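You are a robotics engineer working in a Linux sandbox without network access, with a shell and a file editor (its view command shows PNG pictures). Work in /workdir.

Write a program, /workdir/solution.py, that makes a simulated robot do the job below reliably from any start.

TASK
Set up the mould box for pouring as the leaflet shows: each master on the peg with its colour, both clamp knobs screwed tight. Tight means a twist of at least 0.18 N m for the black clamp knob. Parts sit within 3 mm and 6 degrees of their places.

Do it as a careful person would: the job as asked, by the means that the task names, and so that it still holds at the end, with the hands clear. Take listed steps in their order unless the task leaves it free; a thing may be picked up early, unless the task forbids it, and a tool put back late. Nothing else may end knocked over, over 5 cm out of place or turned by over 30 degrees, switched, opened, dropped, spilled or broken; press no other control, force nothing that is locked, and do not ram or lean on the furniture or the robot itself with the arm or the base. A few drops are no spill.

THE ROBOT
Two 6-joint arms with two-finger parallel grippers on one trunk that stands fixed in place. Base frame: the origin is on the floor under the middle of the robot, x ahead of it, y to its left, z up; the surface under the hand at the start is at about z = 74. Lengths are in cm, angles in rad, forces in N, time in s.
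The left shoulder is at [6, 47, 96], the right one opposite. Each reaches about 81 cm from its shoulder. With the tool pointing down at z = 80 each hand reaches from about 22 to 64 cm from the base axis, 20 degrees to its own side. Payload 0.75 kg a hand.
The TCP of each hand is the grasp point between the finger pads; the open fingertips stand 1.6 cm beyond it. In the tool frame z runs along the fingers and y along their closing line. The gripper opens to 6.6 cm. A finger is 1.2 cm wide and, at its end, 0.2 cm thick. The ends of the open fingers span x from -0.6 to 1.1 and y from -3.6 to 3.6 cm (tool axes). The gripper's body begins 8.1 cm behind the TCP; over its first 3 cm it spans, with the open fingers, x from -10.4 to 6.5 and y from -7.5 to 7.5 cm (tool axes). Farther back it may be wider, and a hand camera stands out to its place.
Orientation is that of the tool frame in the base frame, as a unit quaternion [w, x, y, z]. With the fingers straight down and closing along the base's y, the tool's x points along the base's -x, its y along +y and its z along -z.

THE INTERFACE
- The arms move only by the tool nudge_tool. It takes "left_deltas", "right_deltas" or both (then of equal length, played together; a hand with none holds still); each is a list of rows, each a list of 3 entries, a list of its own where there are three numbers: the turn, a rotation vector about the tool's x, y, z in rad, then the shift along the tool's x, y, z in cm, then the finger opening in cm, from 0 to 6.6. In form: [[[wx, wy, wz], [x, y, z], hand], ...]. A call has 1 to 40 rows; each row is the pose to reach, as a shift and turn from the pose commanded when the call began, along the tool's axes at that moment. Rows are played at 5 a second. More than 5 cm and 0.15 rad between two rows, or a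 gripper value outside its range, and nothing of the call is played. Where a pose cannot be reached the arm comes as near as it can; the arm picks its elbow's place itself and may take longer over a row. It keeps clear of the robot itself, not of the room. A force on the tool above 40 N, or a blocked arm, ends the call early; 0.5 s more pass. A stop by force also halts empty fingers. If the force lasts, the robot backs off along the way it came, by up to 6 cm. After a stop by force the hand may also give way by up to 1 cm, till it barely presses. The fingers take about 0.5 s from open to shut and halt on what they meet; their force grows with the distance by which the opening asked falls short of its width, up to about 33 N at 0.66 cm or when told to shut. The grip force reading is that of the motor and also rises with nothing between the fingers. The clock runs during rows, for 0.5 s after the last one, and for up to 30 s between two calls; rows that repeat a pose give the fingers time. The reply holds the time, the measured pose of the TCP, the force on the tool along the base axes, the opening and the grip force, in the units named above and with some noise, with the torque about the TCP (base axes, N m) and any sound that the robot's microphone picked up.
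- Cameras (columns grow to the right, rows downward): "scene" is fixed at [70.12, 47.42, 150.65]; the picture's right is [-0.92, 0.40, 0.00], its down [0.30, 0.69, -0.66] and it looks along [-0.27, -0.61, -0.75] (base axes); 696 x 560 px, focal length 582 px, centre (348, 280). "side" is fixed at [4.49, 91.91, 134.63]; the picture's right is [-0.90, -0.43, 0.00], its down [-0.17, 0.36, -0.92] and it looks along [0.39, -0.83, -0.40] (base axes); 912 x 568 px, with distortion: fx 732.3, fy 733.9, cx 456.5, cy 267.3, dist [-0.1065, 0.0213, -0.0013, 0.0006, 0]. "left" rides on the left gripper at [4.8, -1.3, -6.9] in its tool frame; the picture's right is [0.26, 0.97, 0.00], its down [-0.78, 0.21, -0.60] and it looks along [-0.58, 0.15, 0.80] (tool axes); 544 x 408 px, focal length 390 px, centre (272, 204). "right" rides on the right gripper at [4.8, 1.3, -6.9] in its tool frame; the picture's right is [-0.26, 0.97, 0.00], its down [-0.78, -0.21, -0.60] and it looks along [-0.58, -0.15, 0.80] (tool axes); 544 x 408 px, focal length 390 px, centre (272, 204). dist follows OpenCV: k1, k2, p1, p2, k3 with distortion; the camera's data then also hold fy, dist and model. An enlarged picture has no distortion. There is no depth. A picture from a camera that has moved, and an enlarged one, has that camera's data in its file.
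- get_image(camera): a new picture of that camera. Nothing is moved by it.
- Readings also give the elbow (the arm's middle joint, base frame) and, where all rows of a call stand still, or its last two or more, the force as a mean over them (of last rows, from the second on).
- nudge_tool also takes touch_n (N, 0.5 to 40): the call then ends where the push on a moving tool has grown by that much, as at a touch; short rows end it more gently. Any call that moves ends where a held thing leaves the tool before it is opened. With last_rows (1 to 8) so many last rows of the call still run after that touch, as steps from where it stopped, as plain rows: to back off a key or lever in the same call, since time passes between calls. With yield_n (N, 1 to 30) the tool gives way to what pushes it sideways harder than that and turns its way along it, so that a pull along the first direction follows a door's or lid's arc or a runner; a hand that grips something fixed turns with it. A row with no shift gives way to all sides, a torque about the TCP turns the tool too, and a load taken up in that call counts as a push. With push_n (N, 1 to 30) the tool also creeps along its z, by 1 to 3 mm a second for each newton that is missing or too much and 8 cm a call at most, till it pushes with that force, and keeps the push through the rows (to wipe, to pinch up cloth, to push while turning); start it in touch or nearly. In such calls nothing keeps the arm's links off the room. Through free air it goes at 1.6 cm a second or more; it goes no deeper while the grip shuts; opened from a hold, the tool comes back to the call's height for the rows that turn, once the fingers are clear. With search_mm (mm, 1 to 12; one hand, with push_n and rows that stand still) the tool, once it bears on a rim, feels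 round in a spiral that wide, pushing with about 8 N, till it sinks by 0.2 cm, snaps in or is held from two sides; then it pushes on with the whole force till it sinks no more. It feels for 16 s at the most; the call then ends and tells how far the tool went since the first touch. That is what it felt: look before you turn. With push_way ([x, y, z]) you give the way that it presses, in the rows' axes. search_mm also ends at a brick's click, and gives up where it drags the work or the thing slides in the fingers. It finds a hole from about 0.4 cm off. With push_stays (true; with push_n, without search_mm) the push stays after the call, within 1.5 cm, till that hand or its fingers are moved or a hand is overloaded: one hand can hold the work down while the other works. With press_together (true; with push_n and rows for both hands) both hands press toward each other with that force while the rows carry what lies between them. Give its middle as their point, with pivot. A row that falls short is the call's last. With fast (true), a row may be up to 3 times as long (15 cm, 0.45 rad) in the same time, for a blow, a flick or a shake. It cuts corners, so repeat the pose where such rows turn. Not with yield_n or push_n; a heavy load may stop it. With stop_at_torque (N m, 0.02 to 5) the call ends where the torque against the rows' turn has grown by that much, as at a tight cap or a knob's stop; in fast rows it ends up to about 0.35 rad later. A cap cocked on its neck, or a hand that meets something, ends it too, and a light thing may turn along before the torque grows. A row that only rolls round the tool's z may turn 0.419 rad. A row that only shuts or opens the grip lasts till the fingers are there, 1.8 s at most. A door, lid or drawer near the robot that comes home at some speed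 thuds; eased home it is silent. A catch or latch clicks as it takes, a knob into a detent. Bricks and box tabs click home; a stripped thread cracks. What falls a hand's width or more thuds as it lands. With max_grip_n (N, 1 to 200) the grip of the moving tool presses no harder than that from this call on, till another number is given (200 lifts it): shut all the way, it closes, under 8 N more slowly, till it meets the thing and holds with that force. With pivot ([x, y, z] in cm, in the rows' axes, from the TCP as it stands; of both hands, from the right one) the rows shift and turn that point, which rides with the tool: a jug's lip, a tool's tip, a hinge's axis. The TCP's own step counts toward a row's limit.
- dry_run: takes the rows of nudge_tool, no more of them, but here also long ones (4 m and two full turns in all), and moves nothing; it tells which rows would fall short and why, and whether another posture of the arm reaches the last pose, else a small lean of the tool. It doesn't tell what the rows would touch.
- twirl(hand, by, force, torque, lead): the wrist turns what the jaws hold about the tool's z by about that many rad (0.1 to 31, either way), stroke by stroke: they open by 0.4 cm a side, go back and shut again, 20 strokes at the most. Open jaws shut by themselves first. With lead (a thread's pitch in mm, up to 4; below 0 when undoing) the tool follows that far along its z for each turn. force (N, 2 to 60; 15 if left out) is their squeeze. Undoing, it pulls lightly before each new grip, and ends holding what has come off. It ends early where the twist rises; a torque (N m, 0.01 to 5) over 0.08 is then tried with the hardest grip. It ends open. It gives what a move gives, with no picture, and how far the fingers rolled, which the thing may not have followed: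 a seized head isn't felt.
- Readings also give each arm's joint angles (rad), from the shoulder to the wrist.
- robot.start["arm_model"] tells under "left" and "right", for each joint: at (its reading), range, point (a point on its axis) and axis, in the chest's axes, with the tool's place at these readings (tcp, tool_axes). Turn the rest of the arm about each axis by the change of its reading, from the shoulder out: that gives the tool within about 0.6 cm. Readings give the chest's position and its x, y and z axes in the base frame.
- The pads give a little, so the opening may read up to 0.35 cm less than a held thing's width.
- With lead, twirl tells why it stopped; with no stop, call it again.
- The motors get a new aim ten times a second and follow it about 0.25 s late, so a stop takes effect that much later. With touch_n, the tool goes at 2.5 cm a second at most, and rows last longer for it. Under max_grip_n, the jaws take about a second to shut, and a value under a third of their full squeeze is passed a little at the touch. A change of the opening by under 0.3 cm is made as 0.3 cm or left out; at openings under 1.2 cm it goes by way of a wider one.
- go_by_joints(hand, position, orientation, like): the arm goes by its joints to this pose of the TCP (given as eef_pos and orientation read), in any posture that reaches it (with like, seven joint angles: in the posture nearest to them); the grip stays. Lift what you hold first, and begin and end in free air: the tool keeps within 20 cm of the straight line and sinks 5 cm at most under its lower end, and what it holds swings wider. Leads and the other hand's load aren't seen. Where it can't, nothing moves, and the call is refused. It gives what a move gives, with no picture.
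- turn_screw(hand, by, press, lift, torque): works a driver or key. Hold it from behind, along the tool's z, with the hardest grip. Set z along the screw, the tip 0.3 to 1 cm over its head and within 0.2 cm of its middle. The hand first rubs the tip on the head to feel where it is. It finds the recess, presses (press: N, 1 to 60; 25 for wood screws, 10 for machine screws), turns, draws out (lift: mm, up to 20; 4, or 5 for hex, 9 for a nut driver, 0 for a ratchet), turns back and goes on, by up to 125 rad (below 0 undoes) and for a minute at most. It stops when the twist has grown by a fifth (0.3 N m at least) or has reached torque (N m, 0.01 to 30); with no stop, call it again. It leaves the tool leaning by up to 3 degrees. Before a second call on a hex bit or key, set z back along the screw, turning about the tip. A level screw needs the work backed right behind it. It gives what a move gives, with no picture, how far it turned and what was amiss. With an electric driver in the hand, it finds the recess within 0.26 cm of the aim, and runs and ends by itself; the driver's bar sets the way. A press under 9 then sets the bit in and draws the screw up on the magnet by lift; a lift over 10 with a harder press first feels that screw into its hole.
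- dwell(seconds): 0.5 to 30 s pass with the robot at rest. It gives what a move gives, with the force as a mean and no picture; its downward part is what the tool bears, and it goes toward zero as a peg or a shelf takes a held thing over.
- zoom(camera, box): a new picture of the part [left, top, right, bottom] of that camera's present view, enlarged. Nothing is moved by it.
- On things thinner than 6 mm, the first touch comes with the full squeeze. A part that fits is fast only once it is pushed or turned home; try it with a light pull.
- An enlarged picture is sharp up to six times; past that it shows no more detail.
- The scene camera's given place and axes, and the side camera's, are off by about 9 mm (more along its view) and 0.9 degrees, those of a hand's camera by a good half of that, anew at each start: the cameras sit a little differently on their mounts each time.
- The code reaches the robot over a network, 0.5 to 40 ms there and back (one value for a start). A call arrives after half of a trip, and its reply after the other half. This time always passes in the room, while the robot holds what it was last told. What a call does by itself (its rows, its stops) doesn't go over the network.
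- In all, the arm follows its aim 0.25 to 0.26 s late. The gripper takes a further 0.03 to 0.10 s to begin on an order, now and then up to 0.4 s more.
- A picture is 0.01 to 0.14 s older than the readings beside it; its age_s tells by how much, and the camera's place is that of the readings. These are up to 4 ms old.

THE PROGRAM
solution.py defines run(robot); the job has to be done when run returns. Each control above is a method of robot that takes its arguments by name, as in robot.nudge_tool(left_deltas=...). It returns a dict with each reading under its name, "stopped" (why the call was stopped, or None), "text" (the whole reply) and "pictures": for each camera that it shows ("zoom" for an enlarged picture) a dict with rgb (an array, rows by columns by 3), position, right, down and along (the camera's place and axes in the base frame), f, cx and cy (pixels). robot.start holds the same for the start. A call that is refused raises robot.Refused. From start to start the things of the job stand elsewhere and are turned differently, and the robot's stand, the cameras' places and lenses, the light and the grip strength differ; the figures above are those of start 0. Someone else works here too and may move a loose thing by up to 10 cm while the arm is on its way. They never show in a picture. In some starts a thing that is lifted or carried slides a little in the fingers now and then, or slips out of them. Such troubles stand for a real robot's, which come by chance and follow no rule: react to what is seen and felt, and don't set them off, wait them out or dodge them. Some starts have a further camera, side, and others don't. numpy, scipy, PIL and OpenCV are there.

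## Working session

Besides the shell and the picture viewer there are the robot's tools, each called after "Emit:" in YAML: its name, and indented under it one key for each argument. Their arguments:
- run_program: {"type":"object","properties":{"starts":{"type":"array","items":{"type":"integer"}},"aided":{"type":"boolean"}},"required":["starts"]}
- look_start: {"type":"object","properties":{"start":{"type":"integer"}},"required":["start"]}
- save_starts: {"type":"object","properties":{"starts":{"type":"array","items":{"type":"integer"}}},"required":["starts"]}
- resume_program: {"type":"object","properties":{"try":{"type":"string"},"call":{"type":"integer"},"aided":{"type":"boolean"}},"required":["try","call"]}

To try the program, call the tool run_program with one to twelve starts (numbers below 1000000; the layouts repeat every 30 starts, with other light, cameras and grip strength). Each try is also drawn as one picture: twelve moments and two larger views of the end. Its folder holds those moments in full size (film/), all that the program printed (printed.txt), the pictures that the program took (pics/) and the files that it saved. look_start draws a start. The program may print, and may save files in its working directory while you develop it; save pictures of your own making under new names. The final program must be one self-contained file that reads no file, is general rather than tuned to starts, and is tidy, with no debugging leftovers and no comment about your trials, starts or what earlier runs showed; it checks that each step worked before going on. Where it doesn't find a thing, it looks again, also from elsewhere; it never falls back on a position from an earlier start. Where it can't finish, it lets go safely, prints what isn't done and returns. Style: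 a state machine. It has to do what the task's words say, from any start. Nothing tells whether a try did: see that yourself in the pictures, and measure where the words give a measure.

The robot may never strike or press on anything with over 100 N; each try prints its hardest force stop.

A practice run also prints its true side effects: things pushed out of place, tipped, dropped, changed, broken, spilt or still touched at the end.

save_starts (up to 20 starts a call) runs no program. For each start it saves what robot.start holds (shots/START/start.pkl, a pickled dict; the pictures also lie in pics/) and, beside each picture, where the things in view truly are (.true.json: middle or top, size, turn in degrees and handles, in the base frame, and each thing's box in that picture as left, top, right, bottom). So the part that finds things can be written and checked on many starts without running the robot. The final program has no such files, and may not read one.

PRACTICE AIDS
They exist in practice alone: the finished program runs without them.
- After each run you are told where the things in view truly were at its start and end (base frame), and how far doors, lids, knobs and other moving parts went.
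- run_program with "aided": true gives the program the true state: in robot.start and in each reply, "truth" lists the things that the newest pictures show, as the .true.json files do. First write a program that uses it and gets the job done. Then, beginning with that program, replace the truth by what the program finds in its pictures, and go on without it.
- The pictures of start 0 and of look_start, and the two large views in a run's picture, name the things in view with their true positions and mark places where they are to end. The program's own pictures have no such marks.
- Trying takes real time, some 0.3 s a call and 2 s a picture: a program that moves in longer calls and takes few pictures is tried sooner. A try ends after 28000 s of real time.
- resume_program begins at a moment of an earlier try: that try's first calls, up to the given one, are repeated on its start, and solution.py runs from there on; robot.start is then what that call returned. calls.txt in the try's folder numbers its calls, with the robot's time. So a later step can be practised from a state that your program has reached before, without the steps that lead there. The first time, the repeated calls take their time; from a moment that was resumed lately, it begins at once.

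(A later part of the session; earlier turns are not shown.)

```bash
cd /workdir/dev; wc -l p*.py d_debug.py; cat p6_job.py
```

```text
   100 p0_head.py
    81 p1_solid.py
    16 p2_fingers.py
    79 p2_shapes.py
   292 p3_vision.py
   339 p4_arm.py
    36 p4_chain.py
    81 p5_grasp.py
    69 p5b_find.py
   399 p6_job.py
   459 p7_states.py
    13 plot.py
    62 d_debug.py
  2026 total


# ---------------------------------------------------------------- the workbench

CRUISE = 84.5
SKEW = np.diag(np.square([0.3, 0.3, 0.3, 0.008, 0.008, 0.008]))
BASE = SHAPES['base']
PLATFORM = [block('black', (-30, 17), (-70, 70), (TABLE, 83.3)), block('black', (-30, 9.6), (-70, 70), (83.3, 110))], np.eye(4)


class Thing:
    """A part, its pose as last seen and, while it is held, its arm and its pose in the tool frame."""

    def __init__(self, kind, T):
        self.kind, self.T = kind, T
        self.arm = self.held = self.taken_from = None
        self.placed = False
        self.turned, self.tightened = 0.0, 0

    @property
    def body(self):
        return SHAPES[self.kind], self.arm.T @ self.held if self.arm else self.T

    @property
    def wobble(self):
        """How well the tilt of a loose part is known: well if it stands upright."""
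        return 0.01 if self.T[2, 2] > 0.98 else 0.1

    def guesses(self, T):
        """Poses that the part may have, each with its covariance: first T, then slid, turned or stuck higher up."""
        long = KINDS[self.kind].half > 0
        if self.arm:
            frame = self.arm.T @ pose(TIP - 0.9 * UP)
            across, firm = 0.15, 0.015 if long else 0.008
        else:
            frame = T @ pose(middle(self.kind), DOWN[:3, :3])
            across, firm = 0.2, 0.02 if long else 0.008
        along, closing, down, centre = frame[:3].T
        if self.arm and 'wall' in self.kind:
            # A wall lies flat between the pads, and can only slide and turn in their plane.
            T = pivoted(T, centre, np.cross(T[:3, 1], closing) * np.sign(T[:3, 1] @ closing))
            T = shifted(T, (centre - T[:3, 3]) @ closing * closing)
            across, firm = 0.03, 0.005
        changes = [(0, 0, 0.025 if long else 0.008)]
        if self.arm:
            changes += [(shift, 0, 0.04) for d in (-0.7, 0.7) for shift in (d * down, d * along, 2 * d * along)]
        else:
            changes += [(rise * UP, 0, 0.04) for rise in (0.8, 1.6, 2.4, 3.2)]
        changes += [(0, angle, 0.06) for angle in (-0.17, 0.17, -0.4, 0.4, -0.7, 0.7)]
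        axes = block_diag(frame[:3, :3], frame[:3, :3])
        for shift, angle, swing in changes:
            guess = shifted(pivoted(T, centre, angle * closing), shift)
            spread = axes @ np.diag(np.square([0.25, across, 0.3, firm if self.arm else swing, swing, firm])) @ axes.T
            spread[3:, 3:] += (self.kind == 'knob') * 0.1 ** 2 * np.outer(T[:3, 2], T[:3, 2])
            yield guess, carried_over(spread, guess[:3, 3] - centre)


class Bench:
    """What is known of the things on the table, and the looks, plans and moves that the states are made of."""

    def __init__(self, robot):
        self.arms = {side: Arm(robot, side) for side in ('left', 'right')}
        self.calibration = Calibration(self.arms)
        self.base, self.base_known = None, False
        self.loose = []
        self.done = set()
        self.step = self.thing = self.seat = self.rise = None
        self.missed = []

    def other(self, arm):
        return self.arms['left' if arm.side == 'right' else 'right']

    def load(self, arm):
        return self.thing if self.thing and self.thing.arm is arm else None

    def holds(self):
        return fits_grip(self.thing.kind, self.thing.arm.width)

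    def missing(self):
        """The kinds of part that are still to be fitted and whose place is not known."""
        wanted = collections.Counter(kind for k, (kind, _) in enumerate(STEPS) if k not in self.done)
        return sorted(wanted - collections.Counter(t.kind for t in self.loose), key=lambda kind: kind in LOOK_ALIKE)

    def box(self, B=None):
        """The base and the parts that are in place."""
        B = self.base if B is None else B
        return [(BASE, B)] + [(SHAPES[STEPS[k][0]], B @ STEPS[k][1]) for k in sorted(self.done)]

    def assembly(self):
        """The base and the parts in place as one body."""
        return BASE + [solid.moved(STEPS[k][1], 0.2) for k in sorted(self.done) for solid in SHAPES[STEPS[k][0]]]

    def around(self, thing=None):
        """Everything known but this part."""
        return [t.body for t in self.loose if t is not thing] + self.box() + [PLATFORM]

    def goal(self, rise, aside=(0, 0)):
        """The tool's pose for the held part that far over its seat."""
        return self.base @ self.seat @ pose([*aside, rise]) @ inverse(self.thing.held)

    def progress(self):
        """The current part's pose relative to its seat."""
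        return inverse(self.base @ self.seat) @ self.thing.body[1]

    def heights(self):
        """How far each end of the current part is above its seat."""
        half = KINDS[self.thing.kind].half
        return apply(self.progress(), [(-half, 0, 0), (half, 0, 0)])[:, 2]

    def sits(self, height):
        """Whether the current part stands upright in its guide, at most this far above its seat."""
        T, heights = self.progress(), self.heights()
        return -0.5 < heights.min() and heights.max() < height and norm(T[:2, 3]) < 0.6 and T[2, 2] > np.cos(7 * DEG)

    def misfit(self, B):
        """How far the base at B is outside the room in which the coming steps can be done; below zero inside it."""
        xs = apply(B, BASE[0].points)[:, 0]
        excess = [16 - xs.min(), xs.max() - 44]
        for k in set(range(len(STEPS) if CROSS_STEP in self.done else CROSS_STEP + 1)) - self.done:
            kind, seat = STEPS[k]
            T = tool(apply(B @ seat, 3 * UP))
            excess.append(self.arms['left' if k < CROSS_STEP else 'right'].chain.stretch(T) - 58)
            if kind == 'knob':
                excess.append(21.5 - T[0, 3])  # the rolling hand needs this room before the robot
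        return max(excess)

    # ------------------------------------------------------------ moving about

    def raised(self, arm, T):
        """The pose, lifted so that the hand and its load pass over everything on the table."""
        thing = self.load(arm)
        bodies = [hand(T, 6.6)] + ([(SHAPES[thing.kind], T @ thing.held)] if thing else [])
        return arm.within(shifted(T, max(CRUISE - lowest(bodies), 0) * UP))

    def travel(self, arm, T, opening=6.6):
        start, end = self.raised(arm, arm.T), self.raised(arm, T)
        if start[2, 3] > arm.T[2, 3] + 0.5:
            arm.move(start)
        arm.swing(end, None if self.load(arm) else opening)
        if end[2, 3] > T[2, 3] + 0.1:
            arm.move(T)

    def park(self, arm):
        T = tool((33, 36 * arm.sign, 94))
        if norm(offset(T, arm.T)[:3]) > 3:
            self.travel(arm, T)

    def make_room(self, arm, T):
        """Parks the other arm if it is near the place where this one is to go."""
        other = self.other(arm)
        if arm.sign * (T[1, 3] - other.T[1, 3]) < 22 or arm.sign * T[1, 3] < 4:
            self.park(other)

    def watch(self, worker, part, grasp, choice):
        """Puts the other arm's camera where it best tells what the working hand's camera cannot of a part's pose.

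        choice picks among the good places; 0 is the best.
        """
        arm, kind, others, T = self.other(worker), KINDS[self.thing.kind], self.around(self.thing), part[1]
        working, near = hand(T @ grasp, 3.0), worker.preview(T @ grasp, kind.width)
        taken = [working, PLATFORM] + [(ROLLING_HAND, T @ grasp)] * (self.thing.kind == 'knob')
        own = np.linalg.inv(np.linalg.inv(SKEW) / 4 + promise(near, *part, others))
        base = np.linalg.inv(np.linalg.inv(SKEW) + promise(near, self.assembly(), self.base, [part]))
        known = np.linalg.inv(own + carried_over(base, T[:3, 3] - self.base[:3, 3]))
        weight = np.diag([1 / kind.play[0], 1 / kind.play[1], 5, 0, 5 * kind.half, kind.half / kind.play[1]])
        weight, options = weight @ block_diag(T[:3, :3].T, T[:3, :3].T), []
        for yaw, pitch in itertools.product((0.7, 1.0, 1.3, 1.6, 1.9, 2.2, 2.5), (0.35, 0.55)):
            for distance in (30, 34, 38):
                X = arm.aimed(self.focus(T), tool(yaw=-arm.sign * yaw, pitch=pitch), distance)
                body = [hand(X, 6.6)]
                if arm.chain.solve(X) is not None and lowest(body) > CRUISE and X[0, 3] > 18 and clearance(body, taken) > 2.9:
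                    doubt = np.linalg.inv(known + promise(arm.preview(X, 6.6), *part, others + [working]))
                    options.append((np.trace(weight @ doubt @ weight.T), X))
                    break
        if not options:
            raise Setback('no place to watch the base from')
        note('watch', np.sqrt([o[0] for o in options]))  #D
        X = sorted(options, key=lambda o: o[0])[2 * choice % min(len(options), 7)][1]
        if norm(offset(X, arm.T)) > 1:
            if worker.sign * (worker.T[1, 3] - self.base[1, 3]) < 4:
                self.park(worker)
            self.travel(arm, X)

    def lookout(self, arm, thing, T):
        """Where to look at a part from on the tool's way to T. A wall shows well only from the side."""
        point, options = apply(thing.T, middle(thing.kind)), []
        for yaw in (-2.1, -1.05, 1.05, 2.1) if 'wall' in thing.kind else ():
            X = arm.aimed(point, tool(yaw=yaw_of(thing.T) + yaw), 24)
            if X[0, 3] > 21 and (q := arm.chain.solve(X)) is not None:
                options.append((norm(offset(X, T)[3:]) + 0.3 * abs(q[5]) + arm.chain.strain(X), X))
        return min(options, key=lambda o: o[0])[1] if options else arm.within(arm.aimed(point, T, 22))

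    def focus(self, T):
        """The point to aim at so that both the base and a part at T are in view."""
        return 0.6 * self.base[:3, 3] + 0.4 * T[:3, 3] + 2 * UP

    # ------------------------------------------------------------ seeing

    def overlook(self, point, distance=38):
        """A picture of the table round a point, by the arm that is better placed."""
        options, point = [], np.r_[point[:2], TABLE + 1]
        for arm, share, pitch in itertools.product(self.arms.values(), (0.5, 1, 0), (0, 0.2, -0.2, 0.4, -0.4, -0.6)):
            way = point - arm.chain.shoulder
            T = arm.aimed(point, tool(yaw=share * np.arctan2(way[1], way[0]), pitch=pitch), distance)
            if T[0, 3] > 22 and arm.chain.solve(T) is not None:
                options.append((norm(way) / 15 + abs(pitch) + abs(share - 0.5) + arm.chain.strain(T), arm, T))
        if not options:
            return None
        _, arm, T = min(options, key=lambda o: o[0])
        self.make_room(arm, T)
        self.travel(arm, T)
        return arm.look()

    def fit_base(self, view, others=()):
        """The base's fit in a picture, at or round its last known place; None if it isn't there."""
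        solids, spread, others = self.assembly(), [1, 1, 1, 0.03, 0.03, 0.1], [*others, PLATFORM]
        fit = Fit(view, solids, self.base, spread, others)
        if fit.support < 0.75:
            starts = sweep(view, solids, self.base, 11, np.arange(-5, 6) * 0.12)
            fit = best_of([fit] + [Fit(view, solids, T, spread, others) for T in starts])
        note('base', fit.support, fit.count, po(fit.T, self.base)); show('base', view, [(solids, fit.T), *others])  #D
        return fit if fit.support > 0.6 else None

    def see_base(self, view, others=()):
        fit = self.fit_base(view, others)
        if fit is None:
            self.base_known = False
            raise Setback('the base is not where it was')
        return fit

    def learn(self, arm, anew=False):
        """Looks at the base, and learns from it where the base and the hand truly are."""
        if anew:
            self.calibration.forget_base()
        self.base = self.calibration.learn(arm, self.see_base(arm.look()))

    def see(self, arm, thing):
        """Looks at a loose part where it was last seen; tells whether it is still there."""
        view, solids, others = arm.look(), SHAPES[thing.kind], self.around(thing)
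        task = view, solids, thing.T, spread_of(thing.kind, thing.T, 1, 0.3, thing.wobble, 0.1), others
        fit = Fit(*task)
        if fit.support < 0.8 or not convincing(fit, thing.kind, others):
            fits = [fit] + [Fit(*task, start=T) for T in sweep(view, solids, thing.T, 2.5)]
            fit = best_of(fit for fit in fits if convincing(fit, thing.kind, others))
        note('see', thing.kind, *((fit.support, fit.count, po(fit.T, thing.T)) if fit else ('NOT',))); show(thing.kind, view, [(solids, (fit or thing).T), *others])  #D
        if fit:
            thing.T = upright(fit.T, middle(thing.kind))
        return fit is not None

    def see_close(self, arm, thing):
        """Corrects a part's place from just over it, where the fingers hide much of it; tells whether it could."""
        view, solids, others = arm.look(), SHAPES[thing.kind], self.around(thing)
        fit = Fit(view, solids, thing.T, spread_of(thing.kind, thing.T, 0.3, 0.2, thing.wobble, 0.03, 0.03), others)
        note('see close', thing.kind, fit.support, fit.count, po(fit.T, thing.T)); show(thing.kind, view, [(solids, fit.T), *others])  #D
        seen = fit.support > 0.5 and norm(offset(fit.T, thing.T)[:3]) < 1.2
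        if seen:
            thing.T = upright(fit.T, middle(thing.kind))
        return seen

    def sight(self, arm):
        """Finds the base from both hands at once.

        The two arms reckon a little differently; skew is that difference as last found. Returns both views in the
        working hand's reckoning, and the covariance of the base's pose there.
        """
        watcher, part = self.other(arm), self.thing.body
        far, near = watcher.look(self.focus(part[1]), 1.6), arm.look()
        far.fixed += [hand(arm.T, arm.width)]
        seen = self.see_base(far, [part]).T
        self.base, doubt = shifted(level(seen, seen[2, 3]), arm.skew), SKEW
        task = near, self.assembly(), self.base, SKEW, [part, PLATFORM]
        fit = Fit(*task)
        if fit.support < 0.7:
            fit = best_of([fit] + [Fit(*task, start=shifted(self.base, d)) for d in 0.6 * np.vstack([np.eye(3), -np.eye(3)])])
        if fit.support > 0.55:
            gained = fit.information - np.linalg.inv(SKEW)
            factor = tempered(near, fit.T, gained)
            doubt = np.linalg.inv(np.linalg.inv(SKEW) + factor @ gained)
            self.base = moved(self.base, doubt @ factor @ fit.information @ offset(fit.T, self.base))
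        arm.skew = self.base[:3, 3] - seen[:3, 3]
        note('near base', fit.support, fit.count, po(self.base, seen), np.sqrt(np.diag(doubt))[:3])  #D
        far.T = self.base @ inverse(seen) @ far.T
        far.fixed[0] = far.fixed[0][0], self.base @ inverse(seen) @ watcher.T
        return (near, far), doubt

    def measure(self, arm):
        """Finds the base and the current part from both hands at once; tells whether the part was seen."""
        thing, (views, doubt) = self.thing, self.sight(arm)
        if thing.placed:
            thing.T = self.base @ self.seat
        solids, others = SHAPES[thing.kind], self.around(thing)

        def attempt(guess, spread):
            return PairFit(views, solids, guess, spread, carried_over(doubt, guess[:3, 3] - self.base[:3, 3]), others)

        best = attempt(*next(thing.guesses(thing.body[1])))
        note('measure', thing.kind, np.array(best.supports), po(best.T, thing.body[1]), best.slip[:3])  #D
        while best.least < 0.72:
            rival = best_of(attempt(*guess) for guess in thing.guesses(best.T))
            note('  slid?', np.array(rival.supports), po(rival.T, thing.body[1]))  #D
            if rival.support < best.support + 0.06:
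                break
            best = rival
        for name, view, T in zip(('near', 'far'), views, (best.T, moved(best.T, best.slip))): show(name, view, [(solids, T), *self.box()], (thing.kind, thing.body[1], arm.T))  #D
        self.last = best  #D
        if best.support < 0.62 or best.least < 0.42:
            return False
        base = best.T @ inverse(moved(best.T, best.slip)) @ self.base
        arm.skew += base[:3, 3] - self.base[:3, 3]
        self.base, thing.T, thing.held = base, best.T, inverse(arm.T) @ best.T
        return True

    # ------------------------------------------------------------ planning

    def seats(self, arm, kind, grasp):
        """Ways to bring a part, held so, to its seat: (cost, the part's pose in the base's frame, rise at release)."""
        found = []
        for yaw in KINDS[kind].turns:
            seat = STEPS[self.step][1] @ flat(0, 0, 0, yaw)
            T = self.base @ seat @ grasp
            q = arm.chain.solve(shifted(T, (KINDS[kind].entry + 1) * UP))
            if q is None:
                continue
            for rise in np.arange(0, KINDS[kind].drop + 0.1, 0.5):
                body = hand(shifted(T, rise * UP), KINDS[kind].width + 0.7)
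                gap = min(clearance([body], self.around(self.thing)), lowest([body]) - PLATE + 0.2)
                if gap > 0.25:
                    blind = 0.0 if KINDS[kind].half else max(-(seat @ grasp)[:2, 0] @ seat[:2, 3], 0) / 4
                    cost = 0.6 * rise + 0.6 / gap + 0.2 * abs(q[5]) + 0.1 * abs(q[5] - arm.q[5]) + blind + arm.chain.strain(T)
                    found.append((cost, seat, rise))
                    break
        return found

    def plan(self, thing, leans=(0, 4, 7.5)):
        """The best arm and grasp for a part, and how to lean it in its slot (a pose in its own frame), or None.

        For the current step's part, the grasp has to suit the seat too.
        """
        kind, options, plans, seating = KINDS[thing.kind], [], [], {}
        leans = {sign * lean for lean in leans for sign in (-1, 1)} if 'wall' in thing.kind else {0}
        for arm, (cost, grasp), lean in itertools.product(self.arms.values(), grasps(thing.kind), leans):
            leaning = pivoted(np.eye(4), 0.5 * UP, [lean * DEG, 0, 0])
            T = thing.T @ leaning @ grasp
            if T[2, 2] < -0.5 and arm.chain.stretch(shifted(T, 5 * UP)) < Chain.SPAN - 0.2:
                tried = sum(norm(offset(T, X) * [0.2, 0.2, 0.2, 1, 1, 1]) < 0.4 for X in self.missed)
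                options.append((cost + abs(lean) / 4 + arm.chain.strain(T) + 2 * tried, arm, grasp, leaning))
        for cost, arm, grasp, leaning in sorted(options, key=lambda o: o[0]):
            if plans and cost + 1 > min(p[0] for p in plans):
                break
            T = thing.T @ leaning @ grasp
            q = arm.chain.solve(T)
            if q is None or lowest([hand(T, 6.6)]) < TABLE + 0.05:
                continue
            gap = clearance([hand(back(T, d), gape(thing.kind, leaning)) for d in (0, 3)], self.around(thing))
            if gap > 0.2:
                alike = arm.side, *(grasp if kind.half else grasp[2]).round(2).flat
                if alike not in seating:
                    seats = self.seats(arm, thing.kind, grasp) if thing is self.thing else [(0,)]
                    seating[alike] = min((s[0] for s in seats), default=None)
                if seating[alike] is not None:
                    plans.append((cost + 0.6 / gap + 0.3 * abs(q[5]) + seating[alike], arm, grasp, leaning))
        return min(plans, key=lambda p: p[0])[1:] if plans else None

    def handles(self):
        """Ways to take hold of the box: (cost, the tool's pose in the base's frame, the opening, what is in the way)."""
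        around = self.around()
        for sx, sy, k, pitch in itertools.product((-1, 1), (-1, 1), range(4), (0, 0.2, -0.2, 0.4, -0.4, 0.6, -0.6)):
            yield 3 * abs(pitch), tool((5.9 * sx, 3.68 * sy, 2.6), k * np.pi / 2, pitch), 1.85, around
        for kind, seat in (STEPS[k] for k in self.done if KINDS[STEPS[k][0]].half):
            others = [(solids, T) for solids, T in around if not np.allclose(T, self.base @ seat)]
            for cost, grasp in grasps(kind):
                yield 1 + cost, seat @ grasp, KINDS[kind].width, others

    def plan_drag(self):
        """An empty hand, its grasp on the box, the fingers' opening on it, and the shift toward the best place."""
        B, options = self.base, []
        ways = [np.array([x - B[0, 3], y - B[1, 3], 0]) for x in np.arange(26, 33, 0.5) for y in range(-14, 10)]
        way = min(ways, key=lambda d: max(self.misfit(shifted(B, d)), -2) + 0.02 * norm(d))
        if way[0] < -5:
            way[1] = 0  # straight out from between the trays first
        for cost, grasp, width, others in self.handles():
            T = B @ grasp
            if clearance([hand(T, width + 1.4)], others) < 0.25:
                continue
            # A grip bears little torque about the upright, so it should lead the middle of the base.
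            lever = apply(T, TIP) - B[:3, 3]
            cost += 0.5 * abs(np.cross(lever, unit(way))[2]) - 0.25 * lever @ unit(way)
            for arm in self.arms.values():
                if self.load(arm) or arm.chain.solve(shifted(T, 5 * UP)) is None:
                    continue
                for share in (1, 0.75, 0.5, 0.25):
                    end = shifted(T, share * way)
                    if arm.chain.solve(shifted(end, 5 * UP)) is not None and clearance([hand(end, width + 1.4)], [PLATFORM]) > 0.5:
                        strain = arm.chain.strain(T) + arm.chain.strain(end) + 0.2 * abs(arm.chain.solve(shifted(end, 5 * UP))[5])
                        options.append((cost + strain / 2 - 8 * share, arm, grasp, width, share * way))
                        break
        if not options:
            raise Setback('no grasp on the base')
        return min(options, key=lambda o: o[0])[1:]
```

```bash
cd /workdir/dev; cat p7_states.py
```

```text
# ---------------------------------------------------------------- the job

TRAY_PULL = 3.2            # how far the walls' tray may be drawn nearer
KNOB_GAPE = 5.2            # the opening at which the fingers roll round a knob
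GRIPS = (0.2, -1.2, -2.6)  # rolls of the hand that meet the knob's lobes in three different ways
THREAD = 38.0              # how far a knob turns from the thread's start to the cross
AIMS = [[(0, 0), (0, 0), (0, 1.3), (0, -1.3)],    # in each go, where to aim a part, in units of its play
        [(0, 0), (1.1, 0), (-1.1, 0), (0, 0)],
        [(0, 0), (0.6, 2.2), (-0.6, -2.2), (0, 0)]]
TIGHT, FIRM = 0.18, 0.37   # N m: the twist asked for, and the reading aimed at, which has the wrist's friction in it


class Job(Bench):
    """The state machine. Each state is a method that returns the next one; a Setback leads to recover."""

    def __init__(self, robot):
        super().__init__(robot)
        self.calibrated = False
        self.hint, self.phantoms, self.doubted = None, [], []
        self.states = self.setbacks = 0
        self.worker = None
        self.tray_drawn = False
        self.troubles = Setback, robot.Refused, np.linalg.LinAlgError

    def advance(self, state):
        """Runs one state and returns the next. A step that takes too many states or setbacks is given up."""
        self.states += 1
        if self.states > 100 or self.setbacks > 9:
            return self.give_up()
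        try:
            return state()
        except self.troubles as trouble:
            note('SETBACK', trouble)  #D
            print('Setback:', trouble)
            return self.recover

    def prepare(self):
        """Finds where each camera sits on its hand."""
        for arm in self.arms.values():
            for x, y in ((33, 36), (32, 26), (27, 20)):
                self.travel(arm, tool((x, y * arm.sign, 94)))
                if arm.find_mount():
                    break
        return self.find_base

    def find_base(self):
        spots = SPOTS if self.base is None else [self.base[:2, 3], *sorted(SPOTS, key=lambda s: norm(s - self.base[:2, 3]))]
        for spot in spots:
            view = self.overlook(spot)
            fit = view and (self.base is not None and self.fit_base(view) or search_base(view, self.assembly(), spot, [PLATFORM]))
            if fit:
                show('base', view, [(BASE, fit.T)])  #D
                self.base, self.base_known = level(fit.T, PLATE), True
                return self.bring_base
        raise Setback('the base is not to be seen')

    def bring_base(self):
        """Draws the box by a post, a wall or its cross to where the arms reach the places of the coming steps."""
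        if self.misfit(self.base) < 0:
            return self.resume
        planned = self.base
        arm, grasp, width, way = self.plan_drag()
        note('drag', arm.side, pr(self.base)[[0, 1, 5]], self.misfit(self.base), 'tip', apply(grasp, TIP), grasp[2, 2], 'by', way)  #D
        self.park(self.other(arm))
        self.travel(arm, arm.within(back(planned @ grasp, 12)))
        self.learn(arm, anew=True)
        if norm(offset(self.base, planned)[:3]) > 3:
            return self.bring_base
        T = self.base @ grasp
        arm.move(back(T, 3.5), opening=width + 1.4)
        arm.move(T, speed=1.5)
        arm.grip(0, max_grip_n=200)
        note('handle width', arm.width, po(arm.T, T))  #D
        if abs(arm.width + 0.05 - width) > 0.4:
            raise Setback('missed the grip on the box')
        try:
            arm.drag(shifted(T, way))
        finally:
            self.base = level(arm.T @ inverse(grasp), PLATE)
        arm.grip(width + 1.4)
        arm.move(back(arm.T, 3), speed=1.5)
        self.travel(arm, arm.within(arm.aimed(self.base[:3, 3], tool(yaw=-arm.sign * 0.7), 30)))
        self.learn(arm, anew=True)
        if norm(offset(self.base, planned)[:2]) < 0.3 * norm(way):
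            raise Setback('the box does not follow')
        return self.bring_base

    def resume(self):
        """Takes the job up where it stands."""
        if not self.calibrated:
            return self.calibrate
        if self.thing and self.thing.arm:
            return self.carry
        return self.revisit if self.thing and self.thing.placed else self.survey

    def calibrate(self):
        """Looks at the base from several sides with each hand, which tells the errors of the joints' readings."""
        self.calibration.forget_base()
        for arm in self.arms.values():
            self.park(self.other(arm))
            for yaw, distance, pitch, x, y in ((0, 26, 0, 0, 3), (1.57, 24, -0.35, -2, 0), (2.15, 28, 0.55, 0, 0)):
                point = self.base[:3, 3] + [x, y * arm.sign, 0]
                self.travel(arm, arm.within(arm.aimed(point, tool(yaw=-arm.sign * yaw, pitch=pitch), distance)))
                self.learn(arm)
        note('zero', [a.zero / DEG for a in self.arms.values()], pr(self.base), pr(ROBOT.true('base')))  #D
        self.calibrated, self.setbacks = True, 0
        return self.survey

    def survey(self):
        """Looks over the table, from the likeliest spot outward, till each part that is still to be fitted is found."""
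        spots = TRAY_SPOTS if self.hint is None else [self.hint]
        spots = spots + sorted(SPOTS, key=lambda s: norm(s - (self.base[:2, 3] if self.hint is None else self.hint)))
        aside = 4 * min(self.setbacks, 1) * np.array([np.cos(2.4 * self.setbacks), np.sin(2.4 * self.setbacks)])
        for spot in spots:
            view = self.overlook(spot + aside) if self.missing() else None
            for kind in self.missing() if view else ():
                self.spot_parts(view, kind)
            if view: show('survey', view, [t.body for t in self.loose[::-1]])  #D
        self.hint = None
        if self.missing() and self.phantoms:
            self.hint, self.phantoms = self.phantoms[-1].T[:2, 3], []
            return self.survey
        return self.next_step

    def spot_parts(self, view, kind):
        """Notes the missing parts of a kind that a picture shows, except where one has just been sought in vain."""
        radius = 0.8 * KINDS[kind].half + 1.5
        for point in seeds(view, MATERIALS[SHAPES[kind][0].material], radius, self.around()):
            fit = kind in self.missing() and search(view, kind, point, radius, self.around())
            if not fit or any(t.kind == kind and norm(offset(t.T, fit.T)[:2]) < 1.5 for t in self.phantoms):
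                continue
            rival = kind in LOOK_ALIKE and search(view, LOOK_ALIKE[kind], fit.T[:3, 3], radius, self.around())
            if not (rival and rival.support > fit.support):
                self.loose.append(Thing(kind, fit.T))
                note('FOUND', kind, pr(fit.T), 'true', ROBOT.nearest(kind, fit.T))  #D

    def next_step(self):
        self.thing = None
        self.step = next((k for k in range(len(STEPS)) if k not in self.done), None)
        if self.step is None:
            return self.finish
        if self.misfit(self.base) > 0:
            return self.bring_base
        things = [t for t in self.loose if t.kind == STEPS[self.step][0]]
        if not things:
            self.loose = []
            raise Setback(f'the {STEPS[self.step][0]} is not to be seen')
        self.thing = min(things, key=lambda t: t.T[0, 3])
        return self.pick

    def forget(self, thing):
        """Forgets a part's place, which the next survey will look at first."""
        self.hint, self.thing = thing.body[1][:2, 3], None
        self.loose.remove(thing)

    def doubt(self, thing):
        """Forgets a part that a nearer look does not show. The second time at one spot, that spot is shunned."""
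        if any(t.kind == thing.kind and norm(offset(t.T, thing.T)[:2]) < 2 for t in self.doubted):
            self.phantoms.append(thing)
        self.doubted.append(thing)
        self.forget(thing)

    def approach(self, thing, arm, over):
        """Looks at a part on the way to the pose over, given in its frame; tells whether it is still where it was."""
        planned, lookout = thing.T, self.lookout(arm, thing, arm.within(thing.T @ over))
        self.make_room(arm, planned @ over)
        for last in (False, True):
            self.travel(arm, lookout)
            if not self.see(arm, thing):
                self.doubt(thing)
                return False
            if norm(offset(thing.T, planned) * [1, 1, 1, 5, 5, 5]) > 1.8:
                return False
            self.travel(arm, arm.within(thing.T @ over), KINDS[thing.kind].width + 3)
            if self.see_close(arm, thing) or last:
                return True

    def take_hold(self, thing, arm, grasp, leaning):
        """Grips a part as planned; tells whether it was still there to be gripped so."""
        T = thing.T @ leaning @ grasp
        top = max(apply(thing.T, s.points)[:, 2].max() for s in SHAPES[thing.kind])
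        clear = (top + 0.9 - apply(T, TIP)[2]) / -T[2, 2]
        note('plan', thing.kind, arm.side, 'tip', apply(grasp, TIP), 'way', grasp[:3, 2], 'lean', pr(leaning)[3], arm.chain.stretch(T))  #D
        if not self.approach(thing, arm, back(leaning @ grasp, clear)):
            return False
        T = thing.T @ leaning @ grasp
        self.missed.append(T)
        arm.move(back(T, clear), opening=gape(thing.kind, leaning))
        arm.move(T, speed=1.2)
        arm.settle(T, 0.3, 1)
        arm.grip(0, max_grip_n=KINDS[thing.kind].grip)
        note('at grasp', po(arm.T, T), 'width', arm.width)  #D
        if not fits_grip(thing.kind, arm.width):
            raise Setback(f'missed the {thing.kind}')
        self.missed.pop()
        return True

    def pick(self):
        thing = self.thing
        plan = self.plan(thing)
        if plan is None and 'wall' in thing.kind and not self.tray_drawn:
            return self.draw_tray
        plan = plan or self.plan(thing, leans=(10, 13, 16))
        if plan is None:
            self.forget(thing)
            raise Setback(f'no grasp on the {thing.kind}')
        arm, grasp, leaning = plan
        _, self.seat, self.rise = min(self.seats(arm, thing.kind, grasp), key=lambda s: s[0])
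        if not self.take_hold(thing, *plan):
            return self.survey
        thing.taken_from, self.worker = arm.T, arm
        thing.arm, thing.held = arm, inverse(arm.T) @ thing.T @ leaning
        thing.held[1, 3] = 0
        arm.move(shifted(arm.T, 2.4 * UP), speed=0.8)
        arm.move(arm.within(shifted(arm.T, 3.7 * UP)), speed=1.5)
        if not self.holds():
            raise Setback(f'lost the {thing.kind}')
        if not KINDS[thing.kind].half:
            view = arm.look()
            fit = Fit(view, *thing.body, spread_of(thing.kind, thing.body[1], 0.2, 0.2, 0.008, 0.1))
            note('in hand', arm.width, fit.support, fit.count, po(fit.T, thing.body[1])); show('held', view, [(SHAPES[thing.kind], fit.T)])  #D
            if fit.support > 0.6:
                thing.held = inverse(arm.T) @ fit.T
        return self.carry

    def draw_tray(self):
        """Draws the walls' tray a little nearer by another wall that stands in it, to bring a far wall in reach."""
        far = self.thing
        walls = [t for t in self.loose if 'wall' in t.kind and t is not far and norm(offset(t.T, far.T)[:3]) < 16]
        walls.sort(key=lambda t: abs(offset(t.T, far.T)[:3] @ far.T[:3, 0]))
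        wall, plan = next(((t, plan) for t in walls if (plan := self.plan(t, leans=(0, 4)))), (None, None))
        if plan is None:
            self.tray_drawn = True
            return self.pick
        if not self.take_hold(wall, *plan):
            return self.survey
        arm, start, across = plan[0], plan[0].T, wall.T[:3, 1]
        self.tray_drawn = True
        arm.drag(shifted(start, -TRAY_PULL * np.sign(across[0]) * across))
        for thing in (far, *walls):
            thing.T = shifted(thing.T, offset(arm.T, start)[:3] * [1, 1, 0])
        arm.grip(2.4)
        arm.move(arm.within(back(arm.T, 3.5)), speed=1.5)
        return self.pick

    def carry(self):
        """Takes the held part to over its seat, with the other hand's camera watching."""
        thing, kind, arm = self.thing, KINDS[self.thing.kind], self.thing.arm
        if self.misfit(self.base) > 1:
            return self.bring_base
        grasp = inverse(thing.held)
        _, self.seat, self.rise = min(self.seats(arm, thing.kind, grasp), key=lambda s: s[0], default=(0, self.seat, self.rise))
        note('seat', pr(self.seat), self.rise)  #D
        entering = self.base @ shifted(self.seat, kind.entry * UP)
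        self.watch(arm, (SHAPES[thing.kind], entering), grasp, self.setbacks)
        self.travel(arm, self.raised(arm, self.goal(kind.entry + 1.5)))
        view = self.other(arm).look()
        view.fixed += [hand(arm.T, arm.width)]
        seen = self.see_base(view, [thing.body]).T
        if norm(offset(seen, self.base) * [1, 1, 0, 0, 0, 10]) > 1.5:
            self.base = level(seen, PLATE)
            return self.carry
        return self.insert

    def insert(self):
        """Lines the part up just over its guide and lowers it lightly; lifts and aims again where it bears on a rim."""
        thing, kind, arm = self.thing, KINDS[self.thing.kind], self.thing.arm
        for attempt in range(4):
            arm.move(self.goal(kind.entry + 1.5), speed=1.5)
            self.measure_held()
            aside = np.multiply(kind.play, AIMS[self.setbacks % len(AIMS)][attempt])
            for _ in range(3):
                arm.move(self.goal(kind.entry + 0.5, aside), speed=1.0)
                if 0.25 < self.progress()[2, 3] - kind.entry < 0.9:
                    break
            arm.trim(thing.held, self.goal(kind.entry, aside) @ thing.held, kind.play, kind.half)
            before = self.progress()
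            arm.lower(before[2, 3] - kind.entry + 0.75, 4)
            if self.progress()[2, 3] > kind.entry - 0.55 and arm.bearing < 4.5:
                note('  again', pr(self.progress()), arm.reply[arm.side + '_force'])  #D
                arm.lower(0.5, 2)
            note('PECK', thing.kind, attempt, aside, pr(before), '->', pr(self.progress()), arm.reply[arm.side + '_force'])  #D
            self.measure_held()
            if self.heights().max() < kind.entry - 0.35 and norm(self.progress()[:2, 3]) < 0.5:
                return self.seat_part
        raise Setback(f'the {thing.kind} does not go in')

    def measure_held(self):
        thing = self.thing
        if not (self.holds() and self.measure(thing.arm)):
            raise Setback(f'the {thing.kind} is not to be seen in the hand')
        note('SEEN', pr(self.progress()), 'depth', KINDS[thing.kind].entry - self.heights(), 'true', ROBOT.miss(thing.kind, self.seat))  #D

    def seat_part(self):
        """Lets the part down to its seat and, if it went there, lets go of it."""
        thing, arm = self.thing, self.worker
        if thing.kind != 'knob':
            arm.move(self.goal(self.rise), speed=0.6)
        note('home', pr(self.progress()), arm.reply[arm.side + '_force'])  #D
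        arm.slacken()
        if thing.kind != 'knob' and self.measure(arm) and not self.sits((KINDS[thing.kind].entry + self.rise) / 2 + 0.1):
            note('STUCK', pr(self.progress()), self.heights(), 'true', ROBOT.miss(thing.kind, self.seat))  #D
            raise Setback(f'the {thing.kind} is stuck')
        thing.arm, thing.T, thing.placed = None, self.base @ self.seat, True
        if thing.kind == 'knob':
            return self.screw
        roomy = (arm.width + more for more in (2.4, 1.9, 1.4, 1.1) if clearance([hand(arm.T, arm.width + more)], self.box()) > 0.15)
        arm.grip(next(roomy, arm.width + 0.8))
        note('released', arm.opening)  #D
        arm.move(shifted(arm.T, 5 * UP), speed=1.5)
        return self.check

    def check(self):
        """Looks whether the part sits in its place; if not, it is taken up again."""
        thing = self.thing
        if not self.measure(self.worker):
            if self.setbacks >= 2:
                self.forget(thing)
            raise Setback(f'the {thing.kind} is not to be seen in its place')
        note('CHECK', thing.kind, pr(self.progress()), self.heights(), 'true', ROBOT.miss(thing.kind, self.seat))  #D
        if not self.sits(1.2 if thing.kind == 'knob' else 0.5 if KINDS[thing.kind].half else 0.4):
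            thing.placed = False
            raise Setback(f'the {thing.kind} is not home')
        if thing.kind == 'knob' and thing.tightened < (1 if self.sits(0.25) else 2):
            return self.screw
        return self.tick_off

    def tick_off(self):
        self.loose.remove(self.thing)
        self.done.add(self.step)
        self.states = self.setbacks = 0
        self.phantoms, self.doubted = [], []
        return self.next_step

    def screw(self):
        """Runs the knob down stroke by stroke, with a light grip, till the twist rises at the thread's end."""
        thing, arm = self.thing, self.worker
        if thing.turned > 4 * THREAD:
            raise Setback('the knob does not come tight')
        for _ in range(9):
            self.take_knob(-2.85, 11)
            start, count = arm.rolled, int((2.85 - arm.rolled) / 0.13)
            turns = [pose(TIP) @ flat(0, 0, 0, 0.13 * k) @ pose(-TIP) for k in range(1, count + 1)]
            arm.move(*(arm.T @ T for T in turns), speed=4, stop_at_torque=0.1)
            thing.turned += max(arm.rolled - start, 2)
            self.rep('turned')  #D
            if arm.stopped and thing.turned > THREAD / 2:
                break
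        return self.tighten

    def rep(self, tag):  #D
        arm = self.worker; k = inverse(arm.T) @ self.base @ self.seat; m = ROBOT.miss('knob', self.seat)  #D
        note(tag, 'rod', k[:3, 3], 'w', arm.width, 'twist', arm.twist, 'roll', arm.rolled, 'turned', self.thing.turned, 'true', None if m is None else m[[2, 5]], pr(ROBOT.true('base'))[[0, 1, 5]])  #D

    def take_knob(self, rolled, force):
        """Lets go of the knob, rolls the hand to this angle and grips again, centred on the rod."""
        arm = self.worker
        arm.grip(KNOB_GAPE)
        arm.roll(rolled - arm.rolled)
        rise = 0.6 * max(1 - self.thing.turned / THREAD, 0)
        self.thing.T = self.base @ shifted(self.seat, rise * UP)
        self.sight(arm)
        if self.misfit(self.base) > 0.6:
            raise Setback('the box has drifted')
        arm.settle(tool(apply(self.base @ self.seat, (0.55 + 0.7 * rise) * UP), yaw_of(arm.T) + np.pi), 0.15, 3)
        arm.grip(0, max_grip_n=force)
        if abs(arm.width - 2.75) > 0.3:
            raise Setback('a bad grip on the knob')

    def tighten(self):
        """Turns the knob home with the hardest grip, and tries it again from fresh grips."""
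        arm, peaks = self.worker, []
        while len(peaks) < 3 or (min(peaks[-2:]) < FIRM and len(peaks) < 6):
            self.take_knob(GRIPS[len(peaks) % 3], 200)
            peaks.append(self.wring())
            self.rep(f'wrung {peaks[-1]:.2f}')  #D
            if peaks[-1] < TIGHT:
                return self.screw
        if np.median(peaks[-3:]) < TIGHT + 0.08:
            raise Setback('the fingers slip on the knob')
        arm.grip(KNOB_GAPE)
        arm.move(shifted(arm.T, 4 * UP), speed=1.5)
        self.thing.tightened += 1
        return self.check

    def wring(self):
        """Turns in small steps till the twist is firm or the fingers have passed a lobe; returns the highest twist."""
        arm, start, peak = self.worker, self.worker.rolled, 0.0
        trace = []  #D
        for _ in range(45):
            arm.roll(np.clip((FIRM + 0.08 - arm.twist) / 7, 0.018, 0.05))
            trace.append(round(100 * arm.twist))  #D
            peak = max(peak, arm.twist)
            if peak > FIRM or arm.rolled - start > (1.1 if peak > TIGHT - 0.05 else 0.4):
                break
        note('trace', *trace)  #D
        arm.slacken()
        return peak

    def revisit(self):
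        """Brings both hands back to a part that was let go in its place."""
        thing, arm = self.thing, self.worker
        over = tool(apply(self.base, self.seat[:3, 3] * [1, 1, 0]) + 10.5 * UP, -arm.sign * 0.7)
        self.watch(arm, thing.body, inverse(thing.T) @ over, self.setbacks)
        self.travel(arm, arm.within(over), KNOB_GAPE)
        return self.check

    def recover(self):
        """Brings both hands back into free air; a part that has left the fingers is looked for where it was last."""
        thing = self.thing
        self.setbacks += 1
        if thing and thing.arm and not self.holds():
            thing.T, thing.arm = thing.body[1], None
            thing.placed = norm(self.progress()[:2, 3]) < 1
            if not thing.placed:
                self.forget(thing)
        self.withdraw()
        return self.bring_base if self.base_known else self.find_base

    def withdraw(self):
        """Lifts the hands straight up, opening an empty one a little first, and parks them."""
        for arm in self.arms.values():
            if lowest([hand(arm.T, arm.width)]) < CRUISE - 0.5:
                if not self.load(arm):
                    arm.grip(max(arm.width, 0.6) + 0.8)
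                arm.move(self.raised(arm, arm.T), speed=1.5)
        for arm in sorted(self.arms.values(), key=lambda a: -a.sign * a.T[1, 3]):
            self.park(arm)

    def give_up(self):
        """Sets a held part down where it was taken from, and draws the hands back."""
        thing = self.thing
        with contextlib.suppress(*self.troubles):
            if thing and thing.arm:
                arm = thing.arm
                self.make_room(arm, thing.taken_from)
                self.travel(arm, arm.within(shifted(thing.taken_from, 3 * UP)))
                arm.move(shifted(thing.taken_from, 0.2 * UP), speed=0.8)
                thing.arm = None
        with contextlib.suppress(*self.troubles):
            self.withdraw()
        print('Not done:', ', '.join(kind for k, (kind, _) in enumerate(STEPS) if k not in self.done))
        return None

    def finish(self):
        self.withdraw()
        print('The mould box is set up.')
        return None


def run(robot):
    robot = debug_robot(robot)  #D
    job = Job(robot)
    state = job.prepare
    while state:
        debug_save(state)  #D
        state = job.advance(state)
```

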